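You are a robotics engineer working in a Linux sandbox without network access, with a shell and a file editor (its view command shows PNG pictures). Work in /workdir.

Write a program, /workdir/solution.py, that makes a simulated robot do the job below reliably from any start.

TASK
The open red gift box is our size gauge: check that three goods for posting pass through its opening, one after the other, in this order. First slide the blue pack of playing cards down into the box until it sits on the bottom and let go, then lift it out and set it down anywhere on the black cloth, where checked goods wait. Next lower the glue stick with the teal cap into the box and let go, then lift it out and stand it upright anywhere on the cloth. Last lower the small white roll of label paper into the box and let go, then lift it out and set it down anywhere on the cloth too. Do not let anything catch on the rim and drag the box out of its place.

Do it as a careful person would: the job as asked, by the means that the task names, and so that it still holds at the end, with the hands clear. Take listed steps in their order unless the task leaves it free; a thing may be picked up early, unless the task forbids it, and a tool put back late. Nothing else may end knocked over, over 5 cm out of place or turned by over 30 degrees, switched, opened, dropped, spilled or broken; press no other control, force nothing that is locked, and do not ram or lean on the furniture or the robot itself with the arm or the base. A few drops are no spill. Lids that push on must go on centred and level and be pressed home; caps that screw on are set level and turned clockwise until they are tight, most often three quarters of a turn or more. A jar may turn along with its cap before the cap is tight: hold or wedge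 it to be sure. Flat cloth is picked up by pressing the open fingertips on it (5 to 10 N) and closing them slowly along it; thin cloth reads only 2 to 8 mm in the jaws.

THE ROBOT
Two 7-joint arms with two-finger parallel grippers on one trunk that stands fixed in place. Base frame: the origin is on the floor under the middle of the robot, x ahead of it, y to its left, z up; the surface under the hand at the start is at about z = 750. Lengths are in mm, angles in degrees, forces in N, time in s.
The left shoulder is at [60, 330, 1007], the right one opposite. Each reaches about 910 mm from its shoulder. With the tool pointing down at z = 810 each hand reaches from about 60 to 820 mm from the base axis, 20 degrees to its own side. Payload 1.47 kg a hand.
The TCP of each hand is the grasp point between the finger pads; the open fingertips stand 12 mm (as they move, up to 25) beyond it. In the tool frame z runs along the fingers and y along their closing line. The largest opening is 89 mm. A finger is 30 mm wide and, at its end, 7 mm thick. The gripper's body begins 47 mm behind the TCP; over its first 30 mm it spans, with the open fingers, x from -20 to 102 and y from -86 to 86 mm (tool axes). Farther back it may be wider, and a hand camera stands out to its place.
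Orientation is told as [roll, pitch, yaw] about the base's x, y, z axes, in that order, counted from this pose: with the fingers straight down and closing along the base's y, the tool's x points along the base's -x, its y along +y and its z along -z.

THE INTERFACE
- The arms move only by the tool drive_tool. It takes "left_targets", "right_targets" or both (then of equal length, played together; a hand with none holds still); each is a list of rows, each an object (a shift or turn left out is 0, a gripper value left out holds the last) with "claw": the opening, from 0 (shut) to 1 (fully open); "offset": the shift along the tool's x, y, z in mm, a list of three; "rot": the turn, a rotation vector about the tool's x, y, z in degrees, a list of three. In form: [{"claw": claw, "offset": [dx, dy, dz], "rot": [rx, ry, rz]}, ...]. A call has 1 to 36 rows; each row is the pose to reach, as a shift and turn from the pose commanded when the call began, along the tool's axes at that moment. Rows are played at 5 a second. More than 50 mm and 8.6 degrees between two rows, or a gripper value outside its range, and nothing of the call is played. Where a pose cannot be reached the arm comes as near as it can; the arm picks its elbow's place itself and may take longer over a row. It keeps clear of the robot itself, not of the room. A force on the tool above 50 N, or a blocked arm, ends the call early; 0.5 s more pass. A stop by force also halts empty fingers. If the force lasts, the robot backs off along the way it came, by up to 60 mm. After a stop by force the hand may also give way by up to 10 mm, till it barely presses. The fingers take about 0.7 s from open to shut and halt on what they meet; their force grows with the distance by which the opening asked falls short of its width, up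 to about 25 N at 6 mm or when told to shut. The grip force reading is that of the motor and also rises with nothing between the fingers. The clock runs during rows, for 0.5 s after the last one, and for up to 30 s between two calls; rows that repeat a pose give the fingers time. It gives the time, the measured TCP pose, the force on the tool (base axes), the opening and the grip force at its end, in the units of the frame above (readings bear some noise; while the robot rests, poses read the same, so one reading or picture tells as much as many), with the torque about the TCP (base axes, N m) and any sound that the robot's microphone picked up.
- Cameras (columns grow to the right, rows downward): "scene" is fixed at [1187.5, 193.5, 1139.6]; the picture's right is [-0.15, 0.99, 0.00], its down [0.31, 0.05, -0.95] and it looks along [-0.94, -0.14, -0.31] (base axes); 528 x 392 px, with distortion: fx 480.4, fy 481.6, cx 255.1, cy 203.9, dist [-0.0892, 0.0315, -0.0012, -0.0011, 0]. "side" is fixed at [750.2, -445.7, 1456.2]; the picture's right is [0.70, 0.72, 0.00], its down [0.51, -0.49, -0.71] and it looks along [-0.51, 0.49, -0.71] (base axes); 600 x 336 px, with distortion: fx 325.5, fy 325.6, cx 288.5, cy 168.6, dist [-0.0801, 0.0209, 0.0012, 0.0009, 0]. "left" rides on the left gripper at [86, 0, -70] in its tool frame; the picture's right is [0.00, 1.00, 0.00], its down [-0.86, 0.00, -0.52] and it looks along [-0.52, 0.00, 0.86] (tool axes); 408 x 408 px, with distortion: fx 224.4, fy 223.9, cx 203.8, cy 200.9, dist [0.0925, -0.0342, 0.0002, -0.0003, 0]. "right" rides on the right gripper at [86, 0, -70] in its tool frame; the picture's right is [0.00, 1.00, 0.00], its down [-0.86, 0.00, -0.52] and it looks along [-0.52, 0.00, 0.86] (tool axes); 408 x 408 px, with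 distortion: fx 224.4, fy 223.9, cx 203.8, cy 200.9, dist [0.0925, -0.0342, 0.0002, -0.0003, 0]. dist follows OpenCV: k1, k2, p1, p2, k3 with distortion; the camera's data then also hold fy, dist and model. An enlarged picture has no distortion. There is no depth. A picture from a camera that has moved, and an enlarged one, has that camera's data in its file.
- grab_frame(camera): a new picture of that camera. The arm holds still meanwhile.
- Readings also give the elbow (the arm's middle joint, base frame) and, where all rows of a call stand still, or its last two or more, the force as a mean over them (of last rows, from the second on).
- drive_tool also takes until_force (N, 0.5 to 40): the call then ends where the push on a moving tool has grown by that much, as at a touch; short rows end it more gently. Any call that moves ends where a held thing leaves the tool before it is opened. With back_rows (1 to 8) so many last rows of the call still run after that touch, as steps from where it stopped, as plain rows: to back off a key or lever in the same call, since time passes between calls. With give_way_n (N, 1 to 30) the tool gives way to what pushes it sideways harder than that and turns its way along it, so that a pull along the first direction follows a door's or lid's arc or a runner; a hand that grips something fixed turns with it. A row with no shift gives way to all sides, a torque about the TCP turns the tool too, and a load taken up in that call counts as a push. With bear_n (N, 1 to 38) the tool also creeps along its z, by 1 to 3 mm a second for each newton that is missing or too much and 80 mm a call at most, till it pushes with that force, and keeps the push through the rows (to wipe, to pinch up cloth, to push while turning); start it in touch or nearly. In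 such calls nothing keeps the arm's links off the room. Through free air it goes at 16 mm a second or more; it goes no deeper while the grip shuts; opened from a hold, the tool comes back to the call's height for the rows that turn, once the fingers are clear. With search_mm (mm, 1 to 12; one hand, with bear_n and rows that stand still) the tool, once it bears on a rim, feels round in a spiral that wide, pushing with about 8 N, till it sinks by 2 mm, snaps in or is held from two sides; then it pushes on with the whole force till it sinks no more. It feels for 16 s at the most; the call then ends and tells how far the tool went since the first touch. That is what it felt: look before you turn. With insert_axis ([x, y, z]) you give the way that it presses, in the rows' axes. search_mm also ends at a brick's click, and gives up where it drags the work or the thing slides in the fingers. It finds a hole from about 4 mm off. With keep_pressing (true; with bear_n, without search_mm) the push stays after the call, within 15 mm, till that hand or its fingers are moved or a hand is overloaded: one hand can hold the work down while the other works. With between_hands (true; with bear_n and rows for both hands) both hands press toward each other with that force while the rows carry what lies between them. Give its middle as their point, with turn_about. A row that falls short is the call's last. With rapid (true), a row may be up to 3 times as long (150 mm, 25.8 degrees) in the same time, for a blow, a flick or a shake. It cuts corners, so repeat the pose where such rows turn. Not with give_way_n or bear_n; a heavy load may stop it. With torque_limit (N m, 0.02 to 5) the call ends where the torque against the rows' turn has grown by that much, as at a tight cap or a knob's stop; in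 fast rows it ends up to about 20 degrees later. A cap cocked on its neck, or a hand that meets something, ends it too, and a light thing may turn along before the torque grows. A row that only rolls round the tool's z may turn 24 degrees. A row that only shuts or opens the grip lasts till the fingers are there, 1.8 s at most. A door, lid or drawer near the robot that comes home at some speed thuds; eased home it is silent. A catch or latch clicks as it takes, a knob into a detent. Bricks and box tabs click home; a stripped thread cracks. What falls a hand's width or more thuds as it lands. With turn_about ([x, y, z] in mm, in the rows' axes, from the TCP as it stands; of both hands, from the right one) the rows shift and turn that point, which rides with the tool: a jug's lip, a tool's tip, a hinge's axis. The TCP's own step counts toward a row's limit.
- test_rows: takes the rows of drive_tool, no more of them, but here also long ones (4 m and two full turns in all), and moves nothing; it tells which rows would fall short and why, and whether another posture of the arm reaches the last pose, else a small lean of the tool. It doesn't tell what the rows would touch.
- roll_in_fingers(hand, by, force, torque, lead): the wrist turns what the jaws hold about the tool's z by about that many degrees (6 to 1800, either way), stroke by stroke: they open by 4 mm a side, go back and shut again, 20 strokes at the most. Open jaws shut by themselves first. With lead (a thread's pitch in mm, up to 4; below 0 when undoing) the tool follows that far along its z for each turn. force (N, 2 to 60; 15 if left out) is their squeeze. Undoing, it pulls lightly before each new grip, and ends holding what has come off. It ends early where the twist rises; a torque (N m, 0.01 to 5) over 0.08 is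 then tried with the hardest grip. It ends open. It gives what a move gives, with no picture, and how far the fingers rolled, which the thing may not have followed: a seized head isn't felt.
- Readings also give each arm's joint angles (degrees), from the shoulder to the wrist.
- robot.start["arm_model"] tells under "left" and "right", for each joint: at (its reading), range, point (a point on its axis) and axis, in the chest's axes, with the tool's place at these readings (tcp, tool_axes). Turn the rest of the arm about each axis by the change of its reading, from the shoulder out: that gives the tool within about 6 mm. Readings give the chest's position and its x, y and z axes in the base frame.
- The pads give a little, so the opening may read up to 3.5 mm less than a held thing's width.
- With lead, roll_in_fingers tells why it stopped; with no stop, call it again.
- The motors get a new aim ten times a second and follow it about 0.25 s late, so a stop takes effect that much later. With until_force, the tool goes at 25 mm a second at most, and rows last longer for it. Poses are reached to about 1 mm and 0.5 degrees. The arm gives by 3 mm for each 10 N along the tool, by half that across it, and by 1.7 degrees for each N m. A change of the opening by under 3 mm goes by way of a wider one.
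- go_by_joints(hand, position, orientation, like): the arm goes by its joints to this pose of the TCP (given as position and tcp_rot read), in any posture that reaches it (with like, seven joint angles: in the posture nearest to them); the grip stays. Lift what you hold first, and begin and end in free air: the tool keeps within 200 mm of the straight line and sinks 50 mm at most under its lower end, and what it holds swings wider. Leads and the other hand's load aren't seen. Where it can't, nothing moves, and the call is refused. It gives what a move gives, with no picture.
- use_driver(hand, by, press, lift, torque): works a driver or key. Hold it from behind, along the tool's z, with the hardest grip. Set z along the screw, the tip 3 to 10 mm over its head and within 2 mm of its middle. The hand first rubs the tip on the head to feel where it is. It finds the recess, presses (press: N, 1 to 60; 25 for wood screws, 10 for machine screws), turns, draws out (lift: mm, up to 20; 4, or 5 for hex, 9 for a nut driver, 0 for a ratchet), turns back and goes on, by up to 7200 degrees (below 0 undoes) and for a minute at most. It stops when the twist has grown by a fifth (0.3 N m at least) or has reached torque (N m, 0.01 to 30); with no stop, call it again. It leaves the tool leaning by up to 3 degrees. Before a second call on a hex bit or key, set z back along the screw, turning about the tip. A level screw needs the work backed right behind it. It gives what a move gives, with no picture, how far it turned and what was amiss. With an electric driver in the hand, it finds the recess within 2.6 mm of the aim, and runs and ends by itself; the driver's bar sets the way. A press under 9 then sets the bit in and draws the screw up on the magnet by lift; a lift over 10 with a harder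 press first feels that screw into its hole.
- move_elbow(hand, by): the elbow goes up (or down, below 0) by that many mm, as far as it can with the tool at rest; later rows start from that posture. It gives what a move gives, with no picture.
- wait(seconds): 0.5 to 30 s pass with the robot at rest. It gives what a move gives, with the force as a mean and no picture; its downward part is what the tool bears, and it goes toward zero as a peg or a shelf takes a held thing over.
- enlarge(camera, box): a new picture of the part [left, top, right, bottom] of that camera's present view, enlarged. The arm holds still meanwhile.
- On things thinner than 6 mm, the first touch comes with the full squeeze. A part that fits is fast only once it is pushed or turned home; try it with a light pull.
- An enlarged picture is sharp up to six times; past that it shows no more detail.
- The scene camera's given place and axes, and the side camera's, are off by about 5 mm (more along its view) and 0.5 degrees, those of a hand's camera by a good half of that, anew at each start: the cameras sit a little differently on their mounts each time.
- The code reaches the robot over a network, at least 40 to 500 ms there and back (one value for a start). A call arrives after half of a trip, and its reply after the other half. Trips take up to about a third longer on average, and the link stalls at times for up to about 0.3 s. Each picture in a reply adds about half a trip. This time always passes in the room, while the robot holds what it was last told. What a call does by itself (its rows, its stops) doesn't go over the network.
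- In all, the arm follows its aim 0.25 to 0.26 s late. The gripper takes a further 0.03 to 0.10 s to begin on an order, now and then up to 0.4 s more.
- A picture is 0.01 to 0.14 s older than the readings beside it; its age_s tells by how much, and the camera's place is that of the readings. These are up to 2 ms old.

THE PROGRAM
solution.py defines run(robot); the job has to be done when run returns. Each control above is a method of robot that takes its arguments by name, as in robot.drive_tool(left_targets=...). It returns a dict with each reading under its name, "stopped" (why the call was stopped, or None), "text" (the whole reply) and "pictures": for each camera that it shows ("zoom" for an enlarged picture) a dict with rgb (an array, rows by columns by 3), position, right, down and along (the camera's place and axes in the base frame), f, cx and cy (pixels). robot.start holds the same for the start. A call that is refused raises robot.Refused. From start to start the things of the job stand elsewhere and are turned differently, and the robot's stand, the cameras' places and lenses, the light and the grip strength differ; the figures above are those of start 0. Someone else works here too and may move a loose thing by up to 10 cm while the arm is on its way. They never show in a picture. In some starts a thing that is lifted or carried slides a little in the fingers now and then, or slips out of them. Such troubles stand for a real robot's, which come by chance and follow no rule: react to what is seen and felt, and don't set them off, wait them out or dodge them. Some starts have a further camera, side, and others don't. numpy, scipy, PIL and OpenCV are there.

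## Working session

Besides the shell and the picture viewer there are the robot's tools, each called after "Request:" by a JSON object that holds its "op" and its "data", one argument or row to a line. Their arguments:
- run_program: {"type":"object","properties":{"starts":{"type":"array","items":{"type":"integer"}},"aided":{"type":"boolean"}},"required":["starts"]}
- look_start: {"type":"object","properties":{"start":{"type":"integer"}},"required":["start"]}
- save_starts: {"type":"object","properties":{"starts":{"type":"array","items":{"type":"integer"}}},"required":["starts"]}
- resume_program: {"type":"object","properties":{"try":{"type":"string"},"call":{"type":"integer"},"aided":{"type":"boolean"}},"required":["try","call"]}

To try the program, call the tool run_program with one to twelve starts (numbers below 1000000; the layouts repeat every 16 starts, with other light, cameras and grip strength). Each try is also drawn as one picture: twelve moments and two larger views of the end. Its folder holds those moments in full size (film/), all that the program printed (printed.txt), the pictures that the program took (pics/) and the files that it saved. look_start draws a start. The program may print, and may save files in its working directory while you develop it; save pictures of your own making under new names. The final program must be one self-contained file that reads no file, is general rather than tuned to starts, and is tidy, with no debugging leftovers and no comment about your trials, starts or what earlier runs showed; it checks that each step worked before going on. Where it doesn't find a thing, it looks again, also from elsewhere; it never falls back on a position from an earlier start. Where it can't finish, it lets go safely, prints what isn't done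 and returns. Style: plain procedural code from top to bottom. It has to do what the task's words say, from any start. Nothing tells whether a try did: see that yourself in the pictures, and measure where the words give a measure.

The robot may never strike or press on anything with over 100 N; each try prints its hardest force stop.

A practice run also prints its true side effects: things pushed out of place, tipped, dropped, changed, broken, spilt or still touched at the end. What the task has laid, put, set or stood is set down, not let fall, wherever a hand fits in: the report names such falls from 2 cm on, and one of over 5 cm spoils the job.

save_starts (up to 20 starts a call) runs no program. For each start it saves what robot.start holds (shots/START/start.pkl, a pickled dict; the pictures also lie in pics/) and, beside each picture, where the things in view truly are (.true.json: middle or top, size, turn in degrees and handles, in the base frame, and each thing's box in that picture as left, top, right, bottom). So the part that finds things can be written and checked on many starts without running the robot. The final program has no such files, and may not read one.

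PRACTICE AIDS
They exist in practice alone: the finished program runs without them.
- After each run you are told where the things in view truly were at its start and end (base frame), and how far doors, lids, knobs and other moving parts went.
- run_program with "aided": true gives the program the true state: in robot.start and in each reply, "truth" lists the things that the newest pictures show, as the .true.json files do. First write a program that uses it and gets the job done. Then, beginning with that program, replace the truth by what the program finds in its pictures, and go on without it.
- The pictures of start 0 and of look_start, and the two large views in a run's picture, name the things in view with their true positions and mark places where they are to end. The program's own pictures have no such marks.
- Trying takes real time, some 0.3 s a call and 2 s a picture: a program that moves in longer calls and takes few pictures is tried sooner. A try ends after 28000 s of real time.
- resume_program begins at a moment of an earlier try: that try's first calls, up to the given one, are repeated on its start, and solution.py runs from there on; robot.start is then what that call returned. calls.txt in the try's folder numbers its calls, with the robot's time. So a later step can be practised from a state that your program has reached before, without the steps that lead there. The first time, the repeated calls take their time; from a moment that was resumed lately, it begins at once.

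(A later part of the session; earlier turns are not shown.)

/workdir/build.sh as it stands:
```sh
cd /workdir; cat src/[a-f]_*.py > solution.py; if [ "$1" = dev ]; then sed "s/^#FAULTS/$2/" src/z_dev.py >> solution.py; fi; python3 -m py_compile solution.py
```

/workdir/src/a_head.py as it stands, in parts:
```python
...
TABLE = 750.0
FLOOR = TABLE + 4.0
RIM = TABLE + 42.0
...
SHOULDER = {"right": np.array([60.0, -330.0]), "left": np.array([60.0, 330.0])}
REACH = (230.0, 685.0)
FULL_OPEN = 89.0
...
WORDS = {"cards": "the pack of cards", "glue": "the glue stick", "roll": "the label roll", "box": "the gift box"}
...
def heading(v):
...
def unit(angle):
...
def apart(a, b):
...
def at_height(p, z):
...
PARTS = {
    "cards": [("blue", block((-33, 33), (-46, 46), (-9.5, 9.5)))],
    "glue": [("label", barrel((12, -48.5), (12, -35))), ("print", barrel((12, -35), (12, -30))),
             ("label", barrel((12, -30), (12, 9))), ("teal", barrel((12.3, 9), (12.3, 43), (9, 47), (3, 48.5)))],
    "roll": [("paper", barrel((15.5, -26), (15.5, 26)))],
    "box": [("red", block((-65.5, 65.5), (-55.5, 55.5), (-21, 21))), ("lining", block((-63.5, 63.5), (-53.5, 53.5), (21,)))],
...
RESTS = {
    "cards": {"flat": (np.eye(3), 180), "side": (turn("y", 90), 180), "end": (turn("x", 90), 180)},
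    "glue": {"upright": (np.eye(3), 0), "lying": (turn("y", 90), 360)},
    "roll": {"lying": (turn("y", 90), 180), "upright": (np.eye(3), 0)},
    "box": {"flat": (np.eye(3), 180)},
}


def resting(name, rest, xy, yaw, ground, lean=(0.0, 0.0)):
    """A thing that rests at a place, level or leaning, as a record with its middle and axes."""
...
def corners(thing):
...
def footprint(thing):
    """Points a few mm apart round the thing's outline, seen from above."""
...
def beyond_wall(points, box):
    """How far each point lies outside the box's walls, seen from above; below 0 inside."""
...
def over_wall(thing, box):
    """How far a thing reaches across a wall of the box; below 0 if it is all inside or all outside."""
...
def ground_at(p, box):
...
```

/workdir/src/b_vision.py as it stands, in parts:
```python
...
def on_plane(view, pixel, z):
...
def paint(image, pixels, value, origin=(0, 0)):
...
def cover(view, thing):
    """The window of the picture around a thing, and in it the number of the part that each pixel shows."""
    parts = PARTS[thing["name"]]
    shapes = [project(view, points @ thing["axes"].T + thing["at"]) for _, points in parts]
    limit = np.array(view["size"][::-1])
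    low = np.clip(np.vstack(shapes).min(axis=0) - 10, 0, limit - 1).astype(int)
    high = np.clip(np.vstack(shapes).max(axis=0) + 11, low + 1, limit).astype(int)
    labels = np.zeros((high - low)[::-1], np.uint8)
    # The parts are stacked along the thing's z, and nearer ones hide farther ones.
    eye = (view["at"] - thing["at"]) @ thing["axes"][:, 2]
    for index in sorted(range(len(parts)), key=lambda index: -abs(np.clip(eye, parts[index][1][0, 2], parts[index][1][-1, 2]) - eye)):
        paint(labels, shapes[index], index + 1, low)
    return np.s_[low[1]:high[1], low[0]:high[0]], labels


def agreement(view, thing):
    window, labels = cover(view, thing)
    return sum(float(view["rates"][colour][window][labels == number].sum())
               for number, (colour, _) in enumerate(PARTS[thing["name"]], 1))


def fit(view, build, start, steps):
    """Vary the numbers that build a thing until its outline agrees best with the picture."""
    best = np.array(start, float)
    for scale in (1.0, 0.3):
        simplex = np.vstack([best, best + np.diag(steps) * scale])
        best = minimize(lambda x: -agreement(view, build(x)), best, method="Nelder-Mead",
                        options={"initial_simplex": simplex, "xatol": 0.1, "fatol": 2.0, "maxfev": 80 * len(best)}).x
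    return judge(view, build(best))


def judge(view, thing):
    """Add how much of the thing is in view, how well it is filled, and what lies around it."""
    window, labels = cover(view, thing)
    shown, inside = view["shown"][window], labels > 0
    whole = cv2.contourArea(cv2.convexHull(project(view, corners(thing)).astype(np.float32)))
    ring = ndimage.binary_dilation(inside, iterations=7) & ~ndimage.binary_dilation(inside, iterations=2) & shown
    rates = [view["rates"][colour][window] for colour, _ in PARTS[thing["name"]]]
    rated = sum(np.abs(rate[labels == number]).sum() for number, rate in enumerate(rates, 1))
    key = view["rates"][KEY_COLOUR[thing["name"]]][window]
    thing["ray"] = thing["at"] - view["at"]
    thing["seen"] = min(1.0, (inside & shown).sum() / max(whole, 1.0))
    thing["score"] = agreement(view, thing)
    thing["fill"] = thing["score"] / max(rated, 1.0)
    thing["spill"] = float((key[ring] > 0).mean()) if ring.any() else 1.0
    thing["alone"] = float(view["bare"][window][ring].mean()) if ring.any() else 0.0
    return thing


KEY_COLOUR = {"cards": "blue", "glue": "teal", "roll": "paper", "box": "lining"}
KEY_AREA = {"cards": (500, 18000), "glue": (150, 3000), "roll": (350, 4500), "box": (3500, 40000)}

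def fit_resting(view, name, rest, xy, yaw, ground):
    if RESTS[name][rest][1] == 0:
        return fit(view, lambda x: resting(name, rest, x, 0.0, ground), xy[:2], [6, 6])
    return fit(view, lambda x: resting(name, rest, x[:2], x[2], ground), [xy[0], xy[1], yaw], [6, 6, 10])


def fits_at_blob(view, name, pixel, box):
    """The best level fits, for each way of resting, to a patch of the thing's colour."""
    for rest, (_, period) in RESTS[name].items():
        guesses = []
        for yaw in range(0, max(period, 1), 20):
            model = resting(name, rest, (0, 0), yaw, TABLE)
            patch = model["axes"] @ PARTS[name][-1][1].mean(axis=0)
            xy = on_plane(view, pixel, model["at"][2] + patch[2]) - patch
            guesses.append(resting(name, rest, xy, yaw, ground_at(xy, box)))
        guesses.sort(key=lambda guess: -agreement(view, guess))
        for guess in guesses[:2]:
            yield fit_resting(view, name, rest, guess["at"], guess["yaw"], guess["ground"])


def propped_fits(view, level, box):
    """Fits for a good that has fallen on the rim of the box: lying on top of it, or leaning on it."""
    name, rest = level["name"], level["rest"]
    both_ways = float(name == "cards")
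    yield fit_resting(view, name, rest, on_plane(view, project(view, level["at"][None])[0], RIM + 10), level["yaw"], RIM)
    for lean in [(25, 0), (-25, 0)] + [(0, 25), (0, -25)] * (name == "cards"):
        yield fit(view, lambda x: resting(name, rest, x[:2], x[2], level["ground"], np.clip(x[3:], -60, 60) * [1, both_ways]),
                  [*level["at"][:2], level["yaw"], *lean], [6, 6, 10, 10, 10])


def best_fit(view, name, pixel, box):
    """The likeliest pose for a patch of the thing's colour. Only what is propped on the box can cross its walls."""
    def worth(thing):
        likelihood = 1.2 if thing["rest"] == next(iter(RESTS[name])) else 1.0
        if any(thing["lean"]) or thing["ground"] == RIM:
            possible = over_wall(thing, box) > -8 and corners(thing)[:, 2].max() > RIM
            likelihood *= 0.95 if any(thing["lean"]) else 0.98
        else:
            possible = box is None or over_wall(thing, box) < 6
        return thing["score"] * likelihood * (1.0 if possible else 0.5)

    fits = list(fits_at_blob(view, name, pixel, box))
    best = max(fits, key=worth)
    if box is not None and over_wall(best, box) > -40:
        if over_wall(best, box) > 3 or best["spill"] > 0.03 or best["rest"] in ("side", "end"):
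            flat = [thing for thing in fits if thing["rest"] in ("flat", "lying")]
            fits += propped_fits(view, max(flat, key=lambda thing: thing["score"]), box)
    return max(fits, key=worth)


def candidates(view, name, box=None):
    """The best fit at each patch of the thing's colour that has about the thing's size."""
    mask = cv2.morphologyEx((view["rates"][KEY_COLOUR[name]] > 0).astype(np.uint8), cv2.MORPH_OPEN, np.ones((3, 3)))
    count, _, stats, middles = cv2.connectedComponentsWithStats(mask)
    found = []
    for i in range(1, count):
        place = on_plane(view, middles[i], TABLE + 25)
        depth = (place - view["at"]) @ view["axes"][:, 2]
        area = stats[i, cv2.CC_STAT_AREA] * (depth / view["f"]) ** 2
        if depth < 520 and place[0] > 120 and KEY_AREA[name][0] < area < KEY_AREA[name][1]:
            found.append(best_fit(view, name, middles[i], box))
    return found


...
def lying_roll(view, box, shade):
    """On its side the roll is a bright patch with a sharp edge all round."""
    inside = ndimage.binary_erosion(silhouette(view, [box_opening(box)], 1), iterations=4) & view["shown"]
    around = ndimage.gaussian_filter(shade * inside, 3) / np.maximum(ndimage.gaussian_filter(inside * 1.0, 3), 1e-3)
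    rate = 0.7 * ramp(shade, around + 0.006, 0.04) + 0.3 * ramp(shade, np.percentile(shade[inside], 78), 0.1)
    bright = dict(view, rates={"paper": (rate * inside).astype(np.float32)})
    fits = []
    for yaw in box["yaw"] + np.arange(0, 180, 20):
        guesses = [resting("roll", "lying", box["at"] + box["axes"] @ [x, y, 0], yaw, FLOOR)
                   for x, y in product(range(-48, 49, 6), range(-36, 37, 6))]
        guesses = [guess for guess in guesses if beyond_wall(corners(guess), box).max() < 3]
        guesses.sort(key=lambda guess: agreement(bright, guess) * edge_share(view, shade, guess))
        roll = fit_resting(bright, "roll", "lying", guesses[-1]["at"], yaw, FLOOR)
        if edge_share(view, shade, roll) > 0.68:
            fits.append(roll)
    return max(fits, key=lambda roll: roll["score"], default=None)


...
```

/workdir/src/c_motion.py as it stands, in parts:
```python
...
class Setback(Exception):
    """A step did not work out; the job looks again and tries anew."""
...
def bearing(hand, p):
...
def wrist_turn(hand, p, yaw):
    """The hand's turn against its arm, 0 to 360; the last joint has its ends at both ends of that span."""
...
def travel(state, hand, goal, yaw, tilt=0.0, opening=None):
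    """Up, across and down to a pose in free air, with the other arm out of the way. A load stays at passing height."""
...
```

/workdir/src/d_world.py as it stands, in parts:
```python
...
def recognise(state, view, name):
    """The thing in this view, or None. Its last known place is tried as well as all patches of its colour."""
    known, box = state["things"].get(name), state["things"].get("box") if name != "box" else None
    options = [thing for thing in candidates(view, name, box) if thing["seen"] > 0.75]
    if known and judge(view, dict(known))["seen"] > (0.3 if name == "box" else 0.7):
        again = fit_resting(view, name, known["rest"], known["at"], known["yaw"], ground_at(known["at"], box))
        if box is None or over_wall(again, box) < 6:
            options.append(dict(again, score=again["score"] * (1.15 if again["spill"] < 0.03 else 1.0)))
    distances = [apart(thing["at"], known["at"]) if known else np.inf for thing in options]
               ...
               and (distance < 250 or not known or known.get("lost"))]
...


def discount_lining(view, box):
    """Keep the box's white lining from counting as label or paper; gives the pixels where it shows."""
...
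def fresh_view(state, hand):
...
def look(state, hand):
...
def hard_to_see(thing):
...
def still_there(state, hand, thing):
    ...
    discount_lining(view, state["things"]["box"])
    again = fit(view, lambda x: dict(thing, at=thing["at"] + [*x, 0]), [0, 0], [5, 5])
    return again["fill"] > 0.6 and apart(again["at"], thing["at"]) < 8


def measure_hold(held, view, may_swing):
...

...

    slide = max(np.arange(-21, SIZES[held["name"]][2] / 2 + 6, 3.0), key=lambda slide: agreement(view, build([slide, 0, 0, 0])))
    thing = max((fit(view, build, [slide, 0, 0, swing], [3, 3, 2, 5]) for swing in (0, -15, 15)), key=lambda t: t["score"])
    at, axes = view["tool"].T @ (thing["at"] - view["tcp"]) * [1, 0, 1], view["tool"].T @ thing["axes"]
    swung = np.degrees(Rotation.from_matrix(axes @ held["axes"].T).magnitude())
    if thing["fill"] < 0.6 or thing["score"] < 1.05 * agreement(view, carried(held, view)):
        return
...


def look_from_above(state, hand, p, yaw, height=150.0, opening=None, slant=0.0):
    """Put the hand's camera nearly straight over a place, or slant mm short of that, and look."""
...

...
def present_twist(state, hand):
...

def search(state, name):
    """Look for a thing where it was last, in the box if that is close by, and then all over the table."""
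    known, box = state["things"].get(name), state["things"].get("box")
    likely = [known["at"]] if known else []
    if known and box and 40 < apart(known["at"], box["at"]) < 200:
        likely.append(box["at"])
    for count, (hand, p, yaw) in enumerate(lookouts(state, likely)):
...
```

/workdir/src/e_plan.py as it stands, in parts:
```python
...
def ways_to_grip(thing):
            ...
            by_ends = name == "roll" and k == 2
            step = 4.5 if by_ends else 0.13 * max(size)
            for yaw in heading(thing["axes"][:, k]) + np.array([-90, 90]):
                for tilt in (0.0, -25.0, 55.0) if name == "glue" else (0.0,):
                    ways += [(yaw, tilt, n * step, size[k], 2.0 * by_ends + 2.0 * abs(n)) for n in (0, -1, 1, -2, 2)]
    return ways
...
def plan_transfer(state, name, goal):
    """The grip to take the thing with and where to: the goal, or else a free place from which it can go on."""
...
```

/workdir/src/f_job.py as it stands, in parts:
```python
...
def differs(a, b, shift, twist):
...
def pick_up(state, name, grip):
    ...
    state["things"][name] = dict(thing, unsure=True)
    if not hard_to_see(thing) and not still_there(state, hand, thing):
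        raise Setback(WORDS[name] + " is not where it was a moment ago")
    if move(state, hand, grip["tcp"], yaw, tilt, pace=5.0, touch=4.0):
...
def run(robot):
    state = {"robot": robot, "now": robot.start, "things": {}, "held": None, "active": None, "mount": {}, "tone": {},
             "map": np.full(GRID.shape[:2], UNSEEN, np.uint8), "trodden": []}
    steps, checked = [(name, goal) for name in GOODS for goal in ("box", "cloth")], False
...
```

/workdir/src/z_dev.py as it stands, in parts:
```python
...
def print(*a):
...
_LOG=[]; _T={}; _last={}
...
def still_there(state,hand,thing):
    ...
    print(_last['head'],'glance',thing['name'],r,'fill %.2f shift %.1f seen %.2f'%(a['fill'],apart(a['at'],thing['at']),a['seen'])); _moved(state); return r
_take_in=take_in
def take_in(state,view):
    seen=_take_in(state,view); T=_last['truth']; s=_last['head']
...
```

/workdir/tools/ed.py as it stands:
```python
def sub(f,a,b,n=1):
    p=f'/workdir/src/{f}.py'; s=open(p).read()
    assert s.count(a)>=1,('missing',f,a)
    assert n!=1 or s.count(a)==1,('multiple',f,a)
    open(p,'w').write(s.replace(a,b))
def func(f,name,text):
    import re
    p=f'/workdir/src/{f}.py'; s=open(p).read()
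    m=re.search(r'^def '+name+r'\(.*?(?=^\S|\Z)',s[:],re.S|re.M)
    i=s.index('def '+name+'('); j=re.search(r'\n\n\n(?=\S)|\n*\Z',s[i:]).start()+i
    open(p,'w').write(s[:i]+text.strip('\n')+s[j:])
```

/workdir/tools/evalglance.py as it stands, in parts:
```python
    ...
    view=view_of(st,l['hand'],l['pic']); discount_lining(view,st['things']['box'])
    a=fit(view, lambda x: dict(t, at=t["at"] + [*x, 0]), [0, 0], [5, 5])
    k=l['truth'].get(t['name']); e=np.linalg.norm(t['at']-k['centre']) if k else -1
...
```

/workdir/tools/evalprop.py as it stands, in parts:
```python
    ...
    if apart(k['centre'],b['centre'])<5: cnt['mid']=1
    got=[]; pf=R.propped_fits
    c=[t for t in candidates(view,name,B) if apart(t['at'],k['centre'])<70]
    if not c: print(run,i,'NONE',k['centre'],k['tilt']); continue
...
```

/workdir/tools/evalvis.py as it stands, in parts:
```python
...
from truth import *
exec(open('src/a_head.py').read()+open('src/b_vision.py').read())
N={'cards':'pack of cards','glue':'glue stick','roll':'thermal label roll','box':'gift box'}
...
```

```bash
cd /workdir; cp -r src out/src_before_study; python3 - <<'E'
import sys; sys.path.insert(0,'tools')
from ed import *
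sub('b_vision','''sorted(range(len(parts)), key=lambda index: -abs(np.clip(eye, parts[index][1][0, 2], parts[index][1][-1, 2]) - eye)):''',
 '''np.argsort([-abs(points[:, 2].mean() - eye) for _, points in parts]):''')
sub('b_vision','paint(labels, shapes[index], index + 1, low)','paint(labels, shapes[index], int(index) + 1, low)')
func('b_vision','agreement','''
def agreement(views, thing):
    """How well the pictures show the thing's colours where this pose puts them."""
    total = 0.0
    for view in views:
        window, labels = cover(view, thing)
        for number, (colour, _) in enumerate(PARTS[thing["name"]], 1):
            total += float(view["rates"][colour][window][labels == number].sum())
    return total
''')
func('b_vision','fit','''
def fit(views, build, start, steps):
    """Vary the numbers that build a thing until its outline agrees best with the pictures."""
    best = np.array(start, float)
    for scale in (1.0, 0.3):
        simplex = np.vstack([best, best + np.diag(steps) * scale])
        best = minimize(lambda x: -agreement(views, build(x)), best, method="Nelder-Mead",
                        options={"initial_simplex": simplex, "xatol": 0.1, "fatol": 2.0, "maxfev": 80 * len(best)}).x
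    return dict(judge(views[0], build(best)), score=agreement(views, build(best)))
''')
sub('b_vision','thing["score"] = agreement(view, thing)','thing["score"] = agreement([view], thing)')
func('b_vision','fit_resting','''
def refine(views, guess):
    """Fit a guess's place, and its turn and its lean if it has any."""
    name, rest = guess["name"], guess["rest"]
    start = [*guess["at"][:2], guess["yaw"], *guess["lean"]]
    free = (5 if name == "cards" else 4) if any(guess["lean"]) else (3 if RESTS[name][rest][1] else 2)

    def build(x):
        x = np.r_[x, start[free:]]
        return resting(name, rest, x[:2], x[2], guess["ground"], np.clip(x[3:], -80, 80))

    return fit(views, build, start[:free], [6, 6, 10, 10, 10][:free])
''')
func('b_vision','fits_at_blob','''
def fits_at_patch(views, name, pixel, box, rest, lean=(0, 0), on_rim=False):
    """The two best fits, for one way of resting, to a patch of the thing's colour in the first view."""
    guesses = []
    for yaw in range(0, 360 if any(lean) else max(RESTS[name][rest][1], 1), 20):
        model = resting(name, rest, (0, 0), yaw, RIM if on_rim else TABLE, lean)
        patch = model["axes"] @ PARTS[name][-1][1].mean(axis=0)
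        xy = on_plane(views[0], pixel, model["at"][2] + patch[2]) - patch
        guesses.append(resting(name, rest, xy, yaw, RIM if on_rim else ground_at(xy, box), lean))
    guesses.sort(key=lambda guess: -agreement(views, guess))
    return [refine(views, guess) for guess in guesses[:2]]
''')
s=open('src/b_vision.py').read()
i=s.index('def propped_fits'); j=s.index('def best_fit')
open('src/b_vision.py','w').write(s[:i]+s[j:])
func('b_vision','best_fit','''
def best_fit(views, name, pixel, box):
    """The likeliest pose for a patch of the thing's colour. Only what is propped on the box can cross its walls."""
    def worth(thing):
        likelihood = 1.2 if thing["rest"] == next(iter(RESTS[name])) and len(views) == 1 else 1.0
        if any(thing["lean"]) or thing["ground"] == RIM:
            possible = over_wall(thing, box) > -8 and corners(thing)[:, 2].max() > RIM
            likelihood *= 0.95 if any(thing["lean"]) else 0.98
        else:
            possible = box is None or over_wall(thing, box) < 6
        return thing["score"] * likelihood * (1.0 if possible else 0.5)

    fits = [thing for rest in RESTS[name] for thing in fits_at_patch(views, name, pixel, box, rest)]
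    best = max(fits, key=worth)
    if box is not None and over_wall(best, box) > -40:
        if len(views) > 1 or over_wall(best, box) > 3 or best["spill"] > 0.03 or best["rest"] in ("side", "end"):
            rest = "flat" if name == "cards" else "lying"
            fits += fits_at_patch(views, name, pixel, box, rest, on_rim=True)
            for lean in LEANS[name]:
                fits += fits_at_patch(views, name, pixel, box, rest, lean)
    return max(fits, key=worth)
''')
func('b_vision','candidates','''
def patches(view, name):
    """The middles of the patches of a thing's colour that have about the thing's size."""
    mask = cv2.morphologyEx((view["rates"][KEY_COLOUR[name]] > 0).astype(np.uint8), cv2.MORPH_OPEN, np.ones((3, 3)))
    count, _, stats, middles = cv2.connectedComponentsWithStats(mask)
    found = []
    for i in range(1, count):
        place = on_plane(view, middles[i], TABLE + 25)
        depth = (place - view["at"]) @ view["axes"][:, 2]
        area = stats[i, cv2.CC_STAT_AREA] * (depth / view["f"]) ** 2
        if depth < 520 and place[0] > 120 and KEY_AREA[name][0] < area < KEY_AREA[name][1]:
            found.append(middles[i])
    return found
''')
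sub('b_vision','''agreement(bright, guess) *''','''agreement([bright], guess) *''')
sub('b_vision','''fit_resting(bright, "roll", "lying", guesses[-1]["at"], yaw, FLOOR)''','''refine([bright], guesses[-1])''')
sub('a_head','''    "box": {"flat": (np.eye(3), 180)},
}
''','''    "box": {"flat": (np.eye(3), 180)},
}
# First guesses at how a fallen good leans on the box, as turns from lying flat.
LEANS = {"cards": [(30, 0), (60, 0), (0, 25), (0, 60)], "glue": [(-60, 0), (-25, 0), (25, 0), (60, 0)], "roll": [(35, 0)]}
''')
sub('d_world','''    options = [thing for thing in candidates(view, name, box) if thing["seen"] > 0.75]
''','''    options = [best_fit([view], name, pixel, box) for pixel in patches(view, name)]
    options = [thing for thing in options if thing["seen"] > 0.75]
''')
sub('d_world','''fit_resting(view, name, known["rest"], known["at"], known["yaw"], ground_at(known["at"], box))''','''refine([view], resting(name, known["rest"], known["at"], known["yaw"], ground_at(known["at"], box)))''')
sub('d_world','again = fit(view, lambda','again = fit([view], lambda')
sub('d_world','agreement(view, build(','agreement([view], build(')
sub('d_world','max((fit(view, build','max((fit([view], build')
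sub('d_world','agreement(view, carried','agreement([view], carried')
func('d_world','look_from_above','''
def hover(state, hand, p, yaw, height=150.0, opening=None, slant=0.0):
    """Put the hand's camera nearly straight over a place, or slant mm short of that."""
    spot = at_height(p, TABLE + height) + (35 + 0.13 * height - slant) * unit(yaw)
    limit = REACH[1] + 10 - max(0.0, height - 150) * 0.3
    radius = np.clip(apart(spot, SHOULDER[hand]), REACH[0], limit)
    spot = at_height(SHOULDER[hand], spot[2]) + radius * unit(bearing(hand, spot))
    twist = np.clip(wrist_turn(hand, p, yaw) + bearing(hand, p) - bearing(hand, spot), 20, 340)
    travel(state, hand, spot, bearing(hand, spot) + twist, opening=opening)


def look_from_above(state, hand, *pose, **options):
    hover(state, hand, *pose, **options)
    return look(state, hand)


def may_lean(thing, box):
    """Whether a good is in or at the box in any other way than a hand puts it there."""
    as_put = apart(thing["at"], box["at"]) < 8 and thing["rest"] == next(iter(RESTS[thing["name"]])) and not any(thing["lean"])
    return thing["name"] != "roll" and beyond_wall(footprint(thing), box).min() < 20 and not as_put


def study(state, hand, name):
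    """One view does not tell how a fallen good leans, so fit it to views from three sides."""
    p, box, views = state["things"][name]["at"], state["things"]["box"], []
    for twist in (270, 180, 90) if present_twist(state, hand) > 180 else (90, 180, 270):
        hover(state, hand, p, bearing(hand, p) + twist, 165.0, FULL_OPEN, 50.0)
        views.append(fresh_view(state, hand))
        discount_lining(views[-1], box)
    fits = [best_fit(views, name, pixel, box) for pixel in patches(views[0], name)
            if apart(on_plane(views[0], pixel, RIM), p) < 100]
    state["things"][name]["unsure"] = True
    if not fits:
        raise Setback(WORDS[name] + " is not where it was a moment ago")
    state["things"][name] = max(fits, key=lambda thing: thing["score"])
''')
sub('e_plan','''            step = 4.5 if by_ends else 0.13 * max(size)
            for yaw in heading(thing["axes"][:, k]) + np.array([-90, 90]):
''','''            for yaw in heading(thing["axes"][:, k]) + np.array([-90, 90]):
                step = 0.135 * np.ptp(corners(thing) @ unit(yaw))
''')
sub('f_job','''        search(state, name)
        return False
    plan = plan_transfer(state, name, goal)
''','''        search(state, name)
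        return False
    if may_lean(things[name], things["box"]):
        study(state, hand, name)
    plan = plan_transfer(state, name, goal)
''')
sub('f_job','''    if not hard_to_see(thing) and not still_there(state, hand, thing):
        raise''','''    # A thing that a new look has found at the very place that a glance doubted needs no second glance.
    doubted, state["doubted"] = state["doubted"], None
    confirmed = doubted and doubted["name"] == name and not differs(doubted, thing, 5, 8)
    if not (confirmed or hard_to_see(thing) or still_there(state, hand, thing)):
        state["doubted"] = thing
        raise''')
sub('f_job','"trodden": []}','"trodden": [], "doubted": None}')
sub('z_dev','''_take_in=take_in
''','''_study=study
def study(state,hand,name):
    _LOG[-1]['study']=name; r=state['things'][name]
    _study(state,hand,name); c=state['things'][name]; t=_last['truth'].get(name)
    print(_last['head'],'study',name,r['rest'],np.round(r['lean']),'->',c['rest'],np.round(c['lean']),c['ground'],'fill %.2f'%c['fill'],t and (np.round(c['at']-t['centre']),t['tilt']))
_take_in=take_in
''')
E
sed -i 's/a=fit(view,/a=fit([view],/' tools/evalglance.py
sed -i 's/; pf=R.propped_fits//; s/candidates(view,name,B)/[best_fit([view],name,p,B) for p in patches(view,name)]/' tools/evalprop.py
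grep -n "candidates\|fit_resting\|agreement(" tools/*.py | cut -c1-150
sh build.sh dev "FAULTS=['glue','glue','cards']*3; FAULT_R=(0,40); SEED=2"; python3 tools/evalglance.py glue | cut -c1-200; time python3 tools/evalprop.py glue
```

```text
tools/evalcand.py:9:        for c in candidates(view,n):
tools/evallog.py:17:                c=fit_resting(view,n,rest,np.array(t['centre'])+[3,3,0],t['yaw']+3,750 if g<751 else g)
tools/evalvis.py:23:            for c in candidates(view,n):
tools/mountfit.py:19:        f=fit_resting(view,n,rest,t['centre'],t['yaw'],g)
012_start10 18:u f0.95 s2 e1 | 22:u f0.89 s2 e1
012_start12 22:u f0.95 s0 e1 | 26:u f0.86 s2 e1
012_start13 18:u f0.93 s1 e1 | 22:u f0.83 s0 e1
012_start14 26:u f0.93 s1 e2 | 30:u f0.88 s2 e2
012_start15 18:u f0.92 s3 e1 | 22:u f0.77 s1 e1
012_start9 27:u f0.90 s0 e2 | 31:u f0.95 s1 e1 | 35:u f0.80 s1 e1
013_start12 
013_start13 
013_start6 
013_start8 
014_start11 26:u f0.92 s2 e2 | 33:l f0.95 s0 e1 | 37:u f0.91 s0 e3 | 41:u f0.81 s1 e3 | 61:u f0.99 s1 e2 | 65:l f0.98 s11 e6 | 68:u f0.36 s6 e22 | 71:u f0.36 s5 e22 | 74:u f0.36 s5 e22 | 77:l f0.99 s1
014_start13 36:u f0.94 s1 e1 | 43:l f0.82 s1 e2 | 46:l f0.80 s2 e2 | 49:l f0.84 s2 e3 | 52:l f0.83 s3 e3 | 55:l f0.80 s1 e2
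014_start2 24:u f0.94 s1 e1 | 28:l f0.82 s1 e2 | 31:l f0.83 s2 e3 | 34:l f0.82 s2 e3 | 37:l f0.82 s2 e3 | 40:l f0.84 s2 e3
014_start7 21:u f0.89 s1 e2 | 25:u f0.69 s1 e2 | 29:u f0.75 s0 e2 | 54:u f1.00 s1 e2 | 58:u f0.80 s1 e2 | 62:u f0.82 s0 e1 | 85:u f0.99 s0 e2 | 89:u f0.88 s1 e2 | 93:u f0.82 s0 e2 | 113:u f1.00 s1 e2 
BAD 008_start0 24 h1010 true z784 t67 | upright g754 t0 err [ 18. -11.  18.] fill 0.88 spill 0.02
    008_start0 25 h898 true z784 t67 | lying g754 t73 err [ 0. -2. -4.] fill 0.99 spill 0.00
    008_start0 26 h901 true z784 t67 | lying g754 t73 err [ 1. -0. -4.] fill 0.98 spill 0.00
BAD 008_start3 74 h1009 true z767 t90 | lying g754 t109 err [ 2.  2. 12.] fill 0.92 spill 0.00
BAD 014_start11 63 h1010 true z786 t65 | upright g754 t0 err [-16.  -7.  16.] fill 0.84 spill 0.00
BAD 014_start11 64 h899 true z786 t65 | lying g754 t72 err [-1. -1. -5.] fill 1.00 spill 0.00
BAD 014_start11 66 h1009 true z786 t65 | lying g754 t79 err [ -1.  -1. -11.] fill 0.99 spill 0.00
014_start13 38 NONE [418.0, 69.0, 767.0] 90
BAD 014_start7 115 h1009 true z803 t25 | upright g750 t0 err [-11.  14.  -4.] fill 0.98 spill 0.17
BAD 014_start7 116 h899 true z803 t25 | upright g750 t0 err [-11.  14.  -4.] fill 0.59 spill 0.00
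BAD 014_start7 118 h1009 true z803 t25 | upright g750 t0 err [-11.  14.  -4.] fill 0.98 spill 0.09
flat 26 bad 1 | propped 9 bad 7
real	0m9.320s
user	0m8.040s
sys	0m0.969s
```

Request:
{"op": "run_program", "data": {
  "starts": [11,7,2,13],
  "aided": true
}}

```text
start 11: the program ran to its end; ended at 2003 s after 1018 calls; force stops 0; side effects: card deck was dropped, not set down; pack of cards was let fall 10 cm into its place; picture: runs/015_start11/film.png
truly, at the start (base frame, mm): pack of cards middle [322.0, -67.0, 759.0], turned -159.0 degrees; gift box top [462.0, 162.0, 754.0], turned -85.0 degrees; work cloth middle [667.0, -139.0, 751.0]; glue stick middle [289.0, -391.0, 798.0], turned 40.0 degrees; gift box middle [462.0, 162.0, 771.0], turned -85.0 degrees; thermal label roll middle [488.0, 445.0, 766.0], turned 8.0 degrees; checked sticker pack middle [706.0, 190.0, 777.0], turned -135.0 degrees; rosebud sticker pack middle [715.0, 203.0, 777.0], turned -135.0 degrees; tulip sticker pack middle [716.0, 208.0, 776.0], turned -135.0 degrees; pond sticker pack middle [711.0, 220.0, 769.0], turned -135.0 degrees; lilac sticker pack middle [711.0, 218.0, 769.0], turned -135.0 degrees; night sticker pack middle [714.0, 215.0, 771.0], turned -135.0 degrees; posy sticker pack middle [718.0, 196.0, 778.0], turned -135.0 degrees; star sticker book middle [714.0, 189.0, 775.0], turned -135.0 degrees; sprig sticker pack middle [720.0, 203.0, 776.0], turned -135.0 degrees; bunny sticker pack middle [733.0, 184.0, 784.0], turned -135.0 degrees
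truly, at the end (base frame, mm): pack of cards middle [439.0, 169.0, 782.0], turned -86.0 degrees; gift box top [449.0, 152.0, 754.0], turned -86.0 degrees; work cloth middle [667.0, -139.0, 751.0]; glue stick middle [342.0, 0.0, 798.0], turned 124.0 degrees; gift box middle [449.0, 152.0, 771.0], turned -86.0 degrees; thermal label roll middle [488.0, 445.0, 766.0], turned 8.0 degrees
truly, parts that move: pen case lid turns from 0 (shut) to 115 (open) degrees: -0 at the start, -0 to -0 on the way, -0 at the end; resin lamp switch slides from 0 (shut) to 12 (open) mm: 0 at the start, 0 to 0 on the way, 0 at the end; resin lamp drawer slides from 0 (shut) to 105 (open) mm: 0 at the start, 0 to 0 on the way, 0 at the end
Giving up on cards
Giving up on glue

start 7: the program ran to its end; ended at 1145 s after 616 calls; force stops 0; side effects: none; picture: runs/015_start7/film.png
truly, at the start (base frame, mm): pack of cards middle [455.0, -193.0, 759.0], turned 55.0 degrees; gift box top [313.0, 60.0, 754.0], turned 30.0 degrees; work cloth middle [667.0, -139.0, 751.0]; glue stick middle [320.0, -336.0, 798.0], turned -106.0 degrees; gift box middle [313.0, 60.0, 771.0], turned 30.0 degrees; thermal label roll middle [337.0, 174.0, 766.0], turned -10.0 degrees; checked sticker pack middle [706.0, 190.0, 777.0], turned -135.0 degrees; star sticker book middle [714.0, 189.0, 775.0], turned -135.0 degrees; rosebud sticker pack middle [715.0, 203.0, 777.0], turned -135.0 degrees; posy sticker pack middle [718.0, 196.0, 778.0], turned -135.0 degrees; tulip sticker pack middle [716.0, 208.0, 776.0], turned -135.0 degrees; pebble sticker pack middle [727.0, 153.0, 783.0], turned -135.0 degrees; night sticker pack middle [714.0, 215.0, 771.0], turned -135.0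 degrees; lilac sticker pack middle [711.0, 218.0, 769.0], turned -135.0 degrees; sprig sticker pack middle [720.0, 203.0, 776.0], turned -135.0 degrees; pond sticker pack middle [711.0, 220.0, 769.0], turned -135.0 degrees
truly, at the end (base frame, mm): pack of cards middle [625.0, -25.0, 761.0], turned 13.0 degrees; gift box top [313.0, 60.0, 754.0], turned 31.0 degrees; work cloth middle [667.0, -139.0, 751.0]; glue stick middle [605.0, -254.0, 800.0], turned -146.0 degrees; gift box middle [313.0, 60.0, 771.0], turned 31.0 degrees; thermal label roll middle [337.0, 174.0, 766.0], turned -10.0 degrees; rosy sticker pack middle [738.0, 139.0, 789.0], turned -135.0 degrees; pebble sticker pack middle [727.0, 153.0, 783.0], turned -135.0 degrees; landscape sticker pack middle [742.0, 146.0, 788.0], turned -135.0 degrees; pen case lid middle [761.0, -46.0, 772.0], turned to -0.0 degrees (shut 0.0, open 115.0); pen case middle [761.0, -46.0, 757.0], turned -90.0 degrees; bunny sticker book middle [754.0, 149.0, 779.0], turned -135.0 degrees; bear sticker book middle [739.0, 164.0, 777.0], turned -135.0 degrees; checked sticker pack middle [706.0, 190.0, 777.0], turned -135.0 degrees; toadstool sticker book middle [726.0, 177.0, 776.0], turned -135.0 degrees; star sticker book middle [714.0, 189.0, 775.0], turned -135.0 degrees
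truly, parts that move: pen case lid turns from 0 (shut) to 115 (open) degrees: -0 at the start, -0 to -0 on the way, -0 at the end; resin lamp switch slides from 0 (shut) to 12 (open) mm: 0 at the start, 0 to 0 on the way, 0 at the end; resin lamp drawer slides from 0 (shut) to 105 (open) mm: 0 at the start, 0 to 0 on the way, 0 at the end

start 2: the program ran to its end; ended at 1012 s after 577 calls; force stops 0; side effects: none; picture: runs/015_start2/film.png
truly, at the start (base frame, mm): pack of cards middle [406.0, -133.0, 759.0], turned 105.0 degrees; gift box top [449.0, 61.0, 754.0], turned -166.0 degrees; work cloth middle [717.0, -139.0, 751.0]; glue stick middle [459.0, -382.0, 798.0], turned -49.0 degrees; gift box middle [449.0, 61.0, 771.0], turned -166.0 degrees; thermal label roll middle [541.0, 271.0, 766.0], turned -33.0 degrees; checked sticker pack middle [756.0, 190.0, 777.0], turned -135.0 degrees; star sticker book middle [764.0, 189.0, 775.0], turned -135.0 degrees; rosebud sticker pack middle [765.0, 203.0, 777.0], turned -135.0 degrees; posy sticker pack middle [768.0, 196.0, 778.0], turned -135.0 degrees; tulip sticker pack middle [766.0, 208.0, 776.0], turned -135.0 degrees; night sticker pack middle [764.0, 215.0, 771.0], turned -135.0 degrees; lilac sticker pack middle [761.0, 218.0, 769.0], turned -135.0 degrees; pebble sticker pack middle [777.0, 153.0, 783.0], turned -135.0 degrees; pond sticker pack middle [761.0, 220.0, 769.0], turned -135.0 degrees; sprig sticker pack middle [770.0, 203.0, 776.0], turned -135.0 degrees
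truly, at the end (base frame, mm): pack of cards middle [681.0, -94.0, 761.0], turned -115.0 degrees; gift box top [449.0, 61.0, 754.0], turned -165.0 degrees; work cloth middle [717.0, -139.0, 751.0]; glue stick middle [651.0, -250.0, 800.0], turned 4.0 degrees; gift box middle [449.0, 61.0, 771.0], turned -165.0 degrees; thermal label roll middle [541.0, 271.0, 766.0], turned -33.0 degrees; pen case lid middle [811.0, -46.0, 772.0], turned to -0.0 degrees (shut 0.0, open 115.0); pen case middle [811.0, -46.0, 757.0], turned -90.0 degrees; eraser middle [889.0, -30.0, 756.0], turned -72.0 degrees; mini glue bottle middle [878.0, 17.0, 761.0], turned -156.0 degrees; mini memo pad middle [912.0, -28.0, 755.0], turned -72.0 degrees; memo block middle [875.0, 41.0, 752.0], turned -164.0 degrees; memo flag pack middle [841.0, 76.0, 751.0], turned -161.0 degrees; open-fronted desk box middle [968.0, -87.0, 782.0], turned -91.0 degrees; wide cloud washi tape middle [962.0, 12.0, 829.0], turned -72.0 degrees; rosy sticker pack middle [788.0, 139.0, 789.0], turned -135.0 degrees
truly, parts that move: pen case lid turns from 0 (shut) to 115 (open) degrees: -0 at the start, -0 to -0 on the way, -0 at the end; resin lamp drawer slides from 0 (shut) to 105 (open) mm: 0 at the start, 0 to 0 on the way, 0 at the end

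start 13: the program ran to its end; ended at 664 s after 388 calls; force stops 0; side effects: glue stick was dropped, not set down; glue stick was let fall 9 cm into its place; picture: runs/015_start13/film.png
truly, at the start (base frame, mm): pack of cards middle [462.0, -88.0, 759.0], turned -83.0 degrees; gift box top [387.0, 50.0, 754.0], turned 22.0 degrees; work cloth middle [667.0, -139.0, 751.0]; glue stick middle [343.0, -168.0, 798.0], turned 87.0 degrees; gift box middle [387.0, 50.0, 771.0], turned 22.0 degrees; thermal label roll middle [451.0, 253.0, 766.0], turned -128.0 degrees; checked sticker pack middle [706.0, 190.0, 777.0], turned -135.0 degrees; star sticker book middle [714.0, 189.0, 775.0], turned -135.0 degrees; pebble sticker pack middle [727.0, 153.0, 783.0], turned -135.0 degrees; rosebud sticker pack middle [715.0, 203.0, 777.0], turned -135.0 degrees; posy sticker pack middle [718.0, 196.0, 778.0], turned -135.0 degrees; tulip sticker pack middle [716.0, 208.0, 776.0], turned -135.0 degrees; rosy sticker pack middle [738.0, 139.0, 789.0], turned -135.0 degrees; sprig sticker pack middle [720.0, 203.0, 776.0], turned -135.0 degrees; toadstool sticker book middle [726.0, 177.0, 776.0], turned -135.0 degrees; bunny sticker pack middle [733.0, 184.0, 784.0], turned -135.0 degrees
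truly, at the end (base frame, mm): pack of cards middle [647.0, -20.0, 761.0], turned -76.0 degrees; gift box top [387.0, 50.0, 754.0], turned 22.0 degrees; work cloth middle [667.0, -139.0, 751.0]; glue stick middle [390.0, 40.0, 802.0], turned -82.0 degrees; gift box middle [387.0, 50.0, 771.0], turned 22.0 degrees; thermal label roll middle [451.0, 253.0, 766.0], turned -128.0 degrees; checked sticker pack middle [706.0, 190.0, 777.0], turned -135.0 degrees; pebble sticker pack middle [727.0, 153.0, 783.0], turned -135.0 degrees; rosy sticker pack middle [738.0, 139.0, 789.0], turned -135.0 degrees; star sticker book middle [714.0, 189.0, 775.0], turned -135.0 degrees; landscape sticker pack middle [742.0, 146.0, 788.0], turned -135.0 degrees; posy sticker pack middle [718.0, 196.0, 778.0], turned -135.0 degrees; toadstool sticker book middle [726.0, 177.0, 776.0], turned -135.0 degrees
truly, parts that move: pen case lid turns from 0 (shut) to 115 (open) degrees: -0 at the start, -0 to -0 on the way, -0 at the end
Giving up on glue
Giving up on cards
```

```bash
cd /workdir; for s in 11 13; do echo == $s; grep -nE "Setback|STOP|MOVED|Giving|Trace|nudge|FAULT|False|study" runs/015_start$s/dev.txt | cut -c1-150 | head -70; done
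```

```text
== 11
18:   FAULT drop glue [-12.  -5.   0.]
19:Setback: the glue stick slipped out of the fingers
47:   FAULT drop glue [-19.  35.   0.]
48:Setback: the glue stick slipped out of the fingers
52:L31 #105 204s l [448, 210, 915] w88 study glue upright [0. 0.] -> upright [0. 0.] 754.0 fill 0.72 (array([-0.,  1.,  0.]), 0)
72:   FAULT drop cards [-10. -11.   0.]
73:Setback: the pack of cards slipped out of the fingers
78:L47 #164 310s l [463, 158, 915] w89 study cards flat [ 0. 23.] -> flat [ 1. 25.] 754.0 fill 0.88 (array([1., 1., 1.]), 25)
79:   nudge left cards -> None 
84:L52 #180 347s l [464, 158, 915] w89 study cards flat [0. 0.] -> flat [0. 0.] 754.0 fill 0.90 (array([1., 0., 0.]), 0)
103:   FAULT drop glue [-31.   3.   0.]
105:Setback: the glue stick slipped out of the fingers
111:L67 #244 478s l [428, 170, 915] w88 study glue upright [0. 0.] -> upright [0. 0.] 754.0 fill 0.68 (array([-1.,  2.,  0.]), 0)
129:   FAULT drop glue [-17.  -6.   0.]
130:Setback: the glue stick slipped out of the fingers
135:L82 #304 585s l [450, 143, 915] w89 study glue upright [0. 0.] -> upright [0. 0.] 754.0 fill 0.51 (array([-1.,  1.,  0.]), 0)
154:   FAULT drop cards [-21.  25.   0.]
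155:Setback: the pack of cards slipped out of the fingers
160:L97 #369 718s l [444, 184, 914] w89 study cards flat [-0. 24.] -> flat [ 0. 27.] 754.0 fill 0.89 (array([0., 1., 0.]), 26)
161:   nudge left cards -> None 
165:L102 #386 758s l [448, 194, 915] w89 study cards flat [-0. 24.] -> flat [-0. 26.] 754.0 fill 0.91 (array([1., 1., 0.]), 26)
166:   nudge left cards -> None 
170:L107 #402 796s l [444, 183, 916] w88 study cards flat [-0. 23.] -> flat [ 1. 28.] 754.0 fill 0.89 (array([1., 1., 1.]), 26)
171:   nudge left cards -> None 
175:L112 #418 833s l [448, 194, 915] w88 study cards flat [-0. 26.] -> flat [ 1. 28.] 754.0 fill 0.89 (array([1., 2., 1.]), 26)
176:   nudge left cards -> None 
180:L117 #434 871s l [442, 181, 915] w89 study cards flat [-1. 25.] -> flat [ 2. 26.] 754.0 fill 0.90 (array([0., 1., 1.]), 26)
181:   nudge left cards -> None 
185:L122 #450 909s l [442, 181, 914] w89 study cards flat [ 0. 24.] -> flat [ 1. 26.] 754.0 fill 0.88 (array([0., 1., 0.]), 26)
186:   nudge left cards -> None 
190:L127 #468 950s l [446, 193, 914] w89 study cards flat [-1. 23.] -> flat [  2. -26.] 754.0 fill 0.90 (array([1., 1., 1.]), 26)
191:   nudge left cards -> None 
195:L132 #485 989s l [442, 180, 916] w89 study cards flat [-0. 24.] -> flat [ 1. 27.] 754.0 fill 0.90 (array([0., 1., 1.]), 26)
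196:   nudge left cards -> None 
200:L137 #501 1027s l [440, 180, 914] w89 study cards flat [-1. 23.] -> flat [-0. 27.] 754.0 fill 0.90 (array([1., 1., 1.]), 26)
201:   nudge left cards -> None 
205:L142 #517 1064s l [441, 178, 916] w89 study cards flat [-0. 24.] -> flat [  2. -26.] 754.0 fill 0.90 (array([0., 1., 1.]), 26)
206:   nudge left cards -> None 
210:L147 #534 1104s l [445, 189, 915] w89 study cards flat [ 0. 26.] -> flat [  1. -26.] 754.0 fill 0.89 (array([1., 1., 0.]), 26)
211:   nudge left cards -> None 
215:L152 #552 1145s l [440, 176, 916] w89 study cards flat [-1. 24.] -> flat [-2. 27.] 754.0 fill 0.90 (array([1., 1., 1.]), 26)
216:   nudge left cards -> None 
220:L157 #568 1182s l [441, 176, 915] w89 study cards flat [-0. 24.] -> flat [ 1. 27.] 754.0 fill 0.90 (array([1., 2., 2.]), 26)
221:   nudge left cards -> None 
225:L162 #584 1220s l [444, 185, 915] w89 study cards flat [ 0. 24.] -> flat [ 1. 27.] 754.0 fill 0.88 (array([1., 1., 2.]), 26)
226:   nudge left cards -> None 
230:L167 #600 1258s l [443, 185, 915] w89 study cards flat [-0. 25.] -> flat [ 1. 27.] 754.0 fill 0.87 (array([1., 1., 2.]), 26)
231:   nudge left cards -> None 
235:L172 #616 1296s l [443, 183, 915] w88 study cards flat [-0. 23.] -> flat [ 1. 27.] 754.0 fill 0.88 (array([1., 1., 2.]), 25)
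236:   nudge left cards -> None 
240:L177 #632 1333s l [437, 169, 915] w89 study cards flat [-0. 25.] -> flat [-1. 26.] 754.0 fill 0.89 (array([1., 1., 1.]), 25)
241:   nudge left cards -> None 
245:L182 #649 1373s l [437, 167, 915] w89 study cards flat [ 0. 25.] -> flat [ 1. 26.] 754.0 fill 0.90 (array([1., 1., 2.]), 25)
246:   nudge left cards -> None 
250:L187 #665 1410s l [436, 165, 916] w89 study cards flat [-0. 24.] -> flat [ -0. -27.] 754.0 fill 0.89 (array([1., 1., 1.]), 25)
251:   nudge left cards -> None 
252:Giving up on cards
354:Giving up on glue
== 13
14:   FAULT drop glue [34. 26.  0.]
16:Setback: the glue stick slipped out of the fingers
21:L13 #36 61s r [427, 67, 915] w89 study glue upright [0. 0.] -> upright [0. 0.] 754.0 fill 0.67 (array([-1., -0.,  0.]), 0)
39:   FAULT drop glue [ 12. -17.   0.]
40:Setback: the glue stick slipped out of the fingers
45:L28 #99 165s r [398, 32, 915] w89 study glue upright [0. 0.] -> upright [0. 0.] 754.0 fill 0.65 (array([-1., -0.,  0.]), 0)
65:   FAULT drop cards [13. 17.  0.]
66:Setback: the pack of cards slipped out of the fingers
75:L46 #167 290s l [396, 50, 914] w89 study cards flat [0. 0.] -> flat [0. 0.] 754.0 fill 0.95 (array([ 0., -0.,  0.]), 0)
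76:   nudge left cards -> None 
78:   MOVED cards [400.0, 56.0, 763.0] -> [388.0, 49.0, 763.0] 13.0 0
100:   FAULT drop glue [-51. -12.   0.]
101:Setback: the glue stick slipped out of the fingers
106:L63 #243 429s r [396, 52, 914] w89 study glue lying [0. 0.] -> lying [0. 0.] 754.0 fill 0.91 (array([ 1.,  2., -1.]), 90)
118:   #275 STOP 485.4 stopped in row 8 (right hand): the held thing left the tool; the commanded pose is now the
119:Setback: the glue stick slipped out of the fingers
159:   FAULT drop glue [  6. -16.   0.]
161:Setback: the glue stick slipped out of the fingers
166:Setback: the right arm fell short of a pose
170:Setback: the right arm fell short of a pose
172:Setback: the right arm fell short of a pose
173:Setback: the right arm fell short of a pose
174:Setback: the right arm fell short of a pose
175:Giving up on glue
177:Setback: the right arm fell short of a pose
178:Setback: the right arm fell short of a pose
179:Setback: the right arm fell short of a pose
180:Setback: the right arm fell short of a pose
181:Setback: the right arm fell short of a pose
182:Giving up on cards
```

```bash
cd /workdir; for s in 7 2; do echo == $s; grep -nE "Setback|STOP|MOVED|Giving|Trace|nudge|FAULT|False|study" runs/015_start$s/dev.txt | grep -v "slipped out" | cut -c1-150 | head -70; done
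```

```text
== 7
17:   FAULT drop glue [-8.  5.  0.]
40:   FAULT drop glue [ 35. -33.   0.]
47:L28 #90 169s r [318, 74, 914] w89 study glue lying [0. 0.] -> lying [-23.   0.] 754.0 fill 0.89 (array([-0.,  2., -0.]), 67)
74:   FAULT drop cards [-1. 32.  0.]
80:L47 #165 319s r [319, 75, 915] w89 study cards flat [ 0. 27.] -> flat [ 0. 29.] 754.0 fill 0.97 (array([ 0., -0.,  2.]), 27)
105:   FAULT drop glue [27.  0.  0.]
111:L66 #240 453s r [334, 68, 915] w89 study glue upright [0. 0.] -> upright [0. 0.] 754.0 fill 0.69 (array([-1., -0.,  0.]), 0)
129:   FAULT drop glue [ 10. -12.   0.]
136:L81 #296 554s r [322, 49, 915] w89 study glue upright [0. 0.] -> upright [0. 0.] 754.0 fill 0.65 (array([-0., -1.,  0.]), 0)
155:   FAULT drop cards [ 19. -17.   0.]
161:L96 #354 660s r [321, 55, 915] w89 study cards flat [-1. 24.] -> flat [-2. 26.] 754.0 fill 0.97 (array([0., 1., 0.]), 25)
186:   FAULT drop glue [ 11. -35.   0.]
192:L115 #428 790s r [328, 25, 916] w89 study glue upright [0. 0.] -> upright [0. 0.] 754.0 fill 0.68 (array([-0., -0.,  0.]), 0)
210:   FAULT drop glue [-41.  11.   0.]
217:L130 #485 893s r [317, 43, 915] w89 study glue upright [0. 0.] -> lying [-23.   0.] 754.0 fill 0.88 (array([ 1., -0.,  0.]), 67)
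247:   FAULT drop cards [-27. -25.   0.]
257:L152 #570 1059s l [296, 53, 914] w89 study cards flat [0. 0.] -> flat [0. 0.] 754.0 fill 0.95 (array([-1., -0.,  0.]), 0)
258:   nudge left cards -> None 
260:   MOVED cards [293.0, 49.0, 763.0] -> [313.0, 59.0, 763.0] 35.0 0
== 2
13:   FAULT drop glue [-28.  17.   0.]
20:L13 #35 65s r [426, 72, 916] w89 study glue upright [0. 0.] -> upright [0. 0.] 754.0 fill 0.73 (array([-0., -0.,  0.]), 0)
38:   FAULT drop glue [ -6. -11.   0.]
62:   FAULT drop cards [ 0. -8.  0.]
68:L40 #151 267s r [440, 60, 915] w89 study cards flat [-0. 22.] -> flat [ -0. -24.] 754.0 fill 0.96 (array([-0.,  0., -1.]), 25)
93:   FAULT drop glue [-44. -14.   0.]
99:L59 #228 398s r [413, 39, 915] w89 study glue upright [0. 0.] -> upright [0. 0.] 754.0 fill 0.72 (array([0., 1., 0.]), 0)
118:   FAULT drop glue [  1. -18.   0.]
124:L74 #288 502s r [448, 42, 914] w89 study glue upright [0. 0.] -> upright [0. 0.] 754.0 fill 0.73 (array([-1.,  1.,  0.]), 0)
143:   FAULT drop cards [2. 1. 0.]
167:   FAULT drop glue [ 42. -19.   0.]
174:L101 #402 691s r [492, 31, 915] w89 study glue upright [0. 0.] -> upright [0. 0.] 754.0 fill 0.70 (array([-1., -0.,  0.]), 0)
192:   FAULT drop glue [16. 18.  0.]
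198:L116 #461 794s r [469, 81, 915] w89 study glue upright [0. 0.] -> upright [0. 0.] 754.0 fill 0.77 (array([-0.,  1.,  0.]), 0)
216:   FAULT drop cards [36.  7.  0.]
226:L134 #530 923s l [466, 73, 915] w89 study cards flat [0. 0.] -> flat [0. 0.] 754.0 fill 0.90 (array([-0.,  0.,  0.]), 0)
227:   nudge left cards -> None 
229:   MOVED cards [464.0, 67.0, 763.0] -> [449.0, 61.0, 763.0] -168.0 0
```

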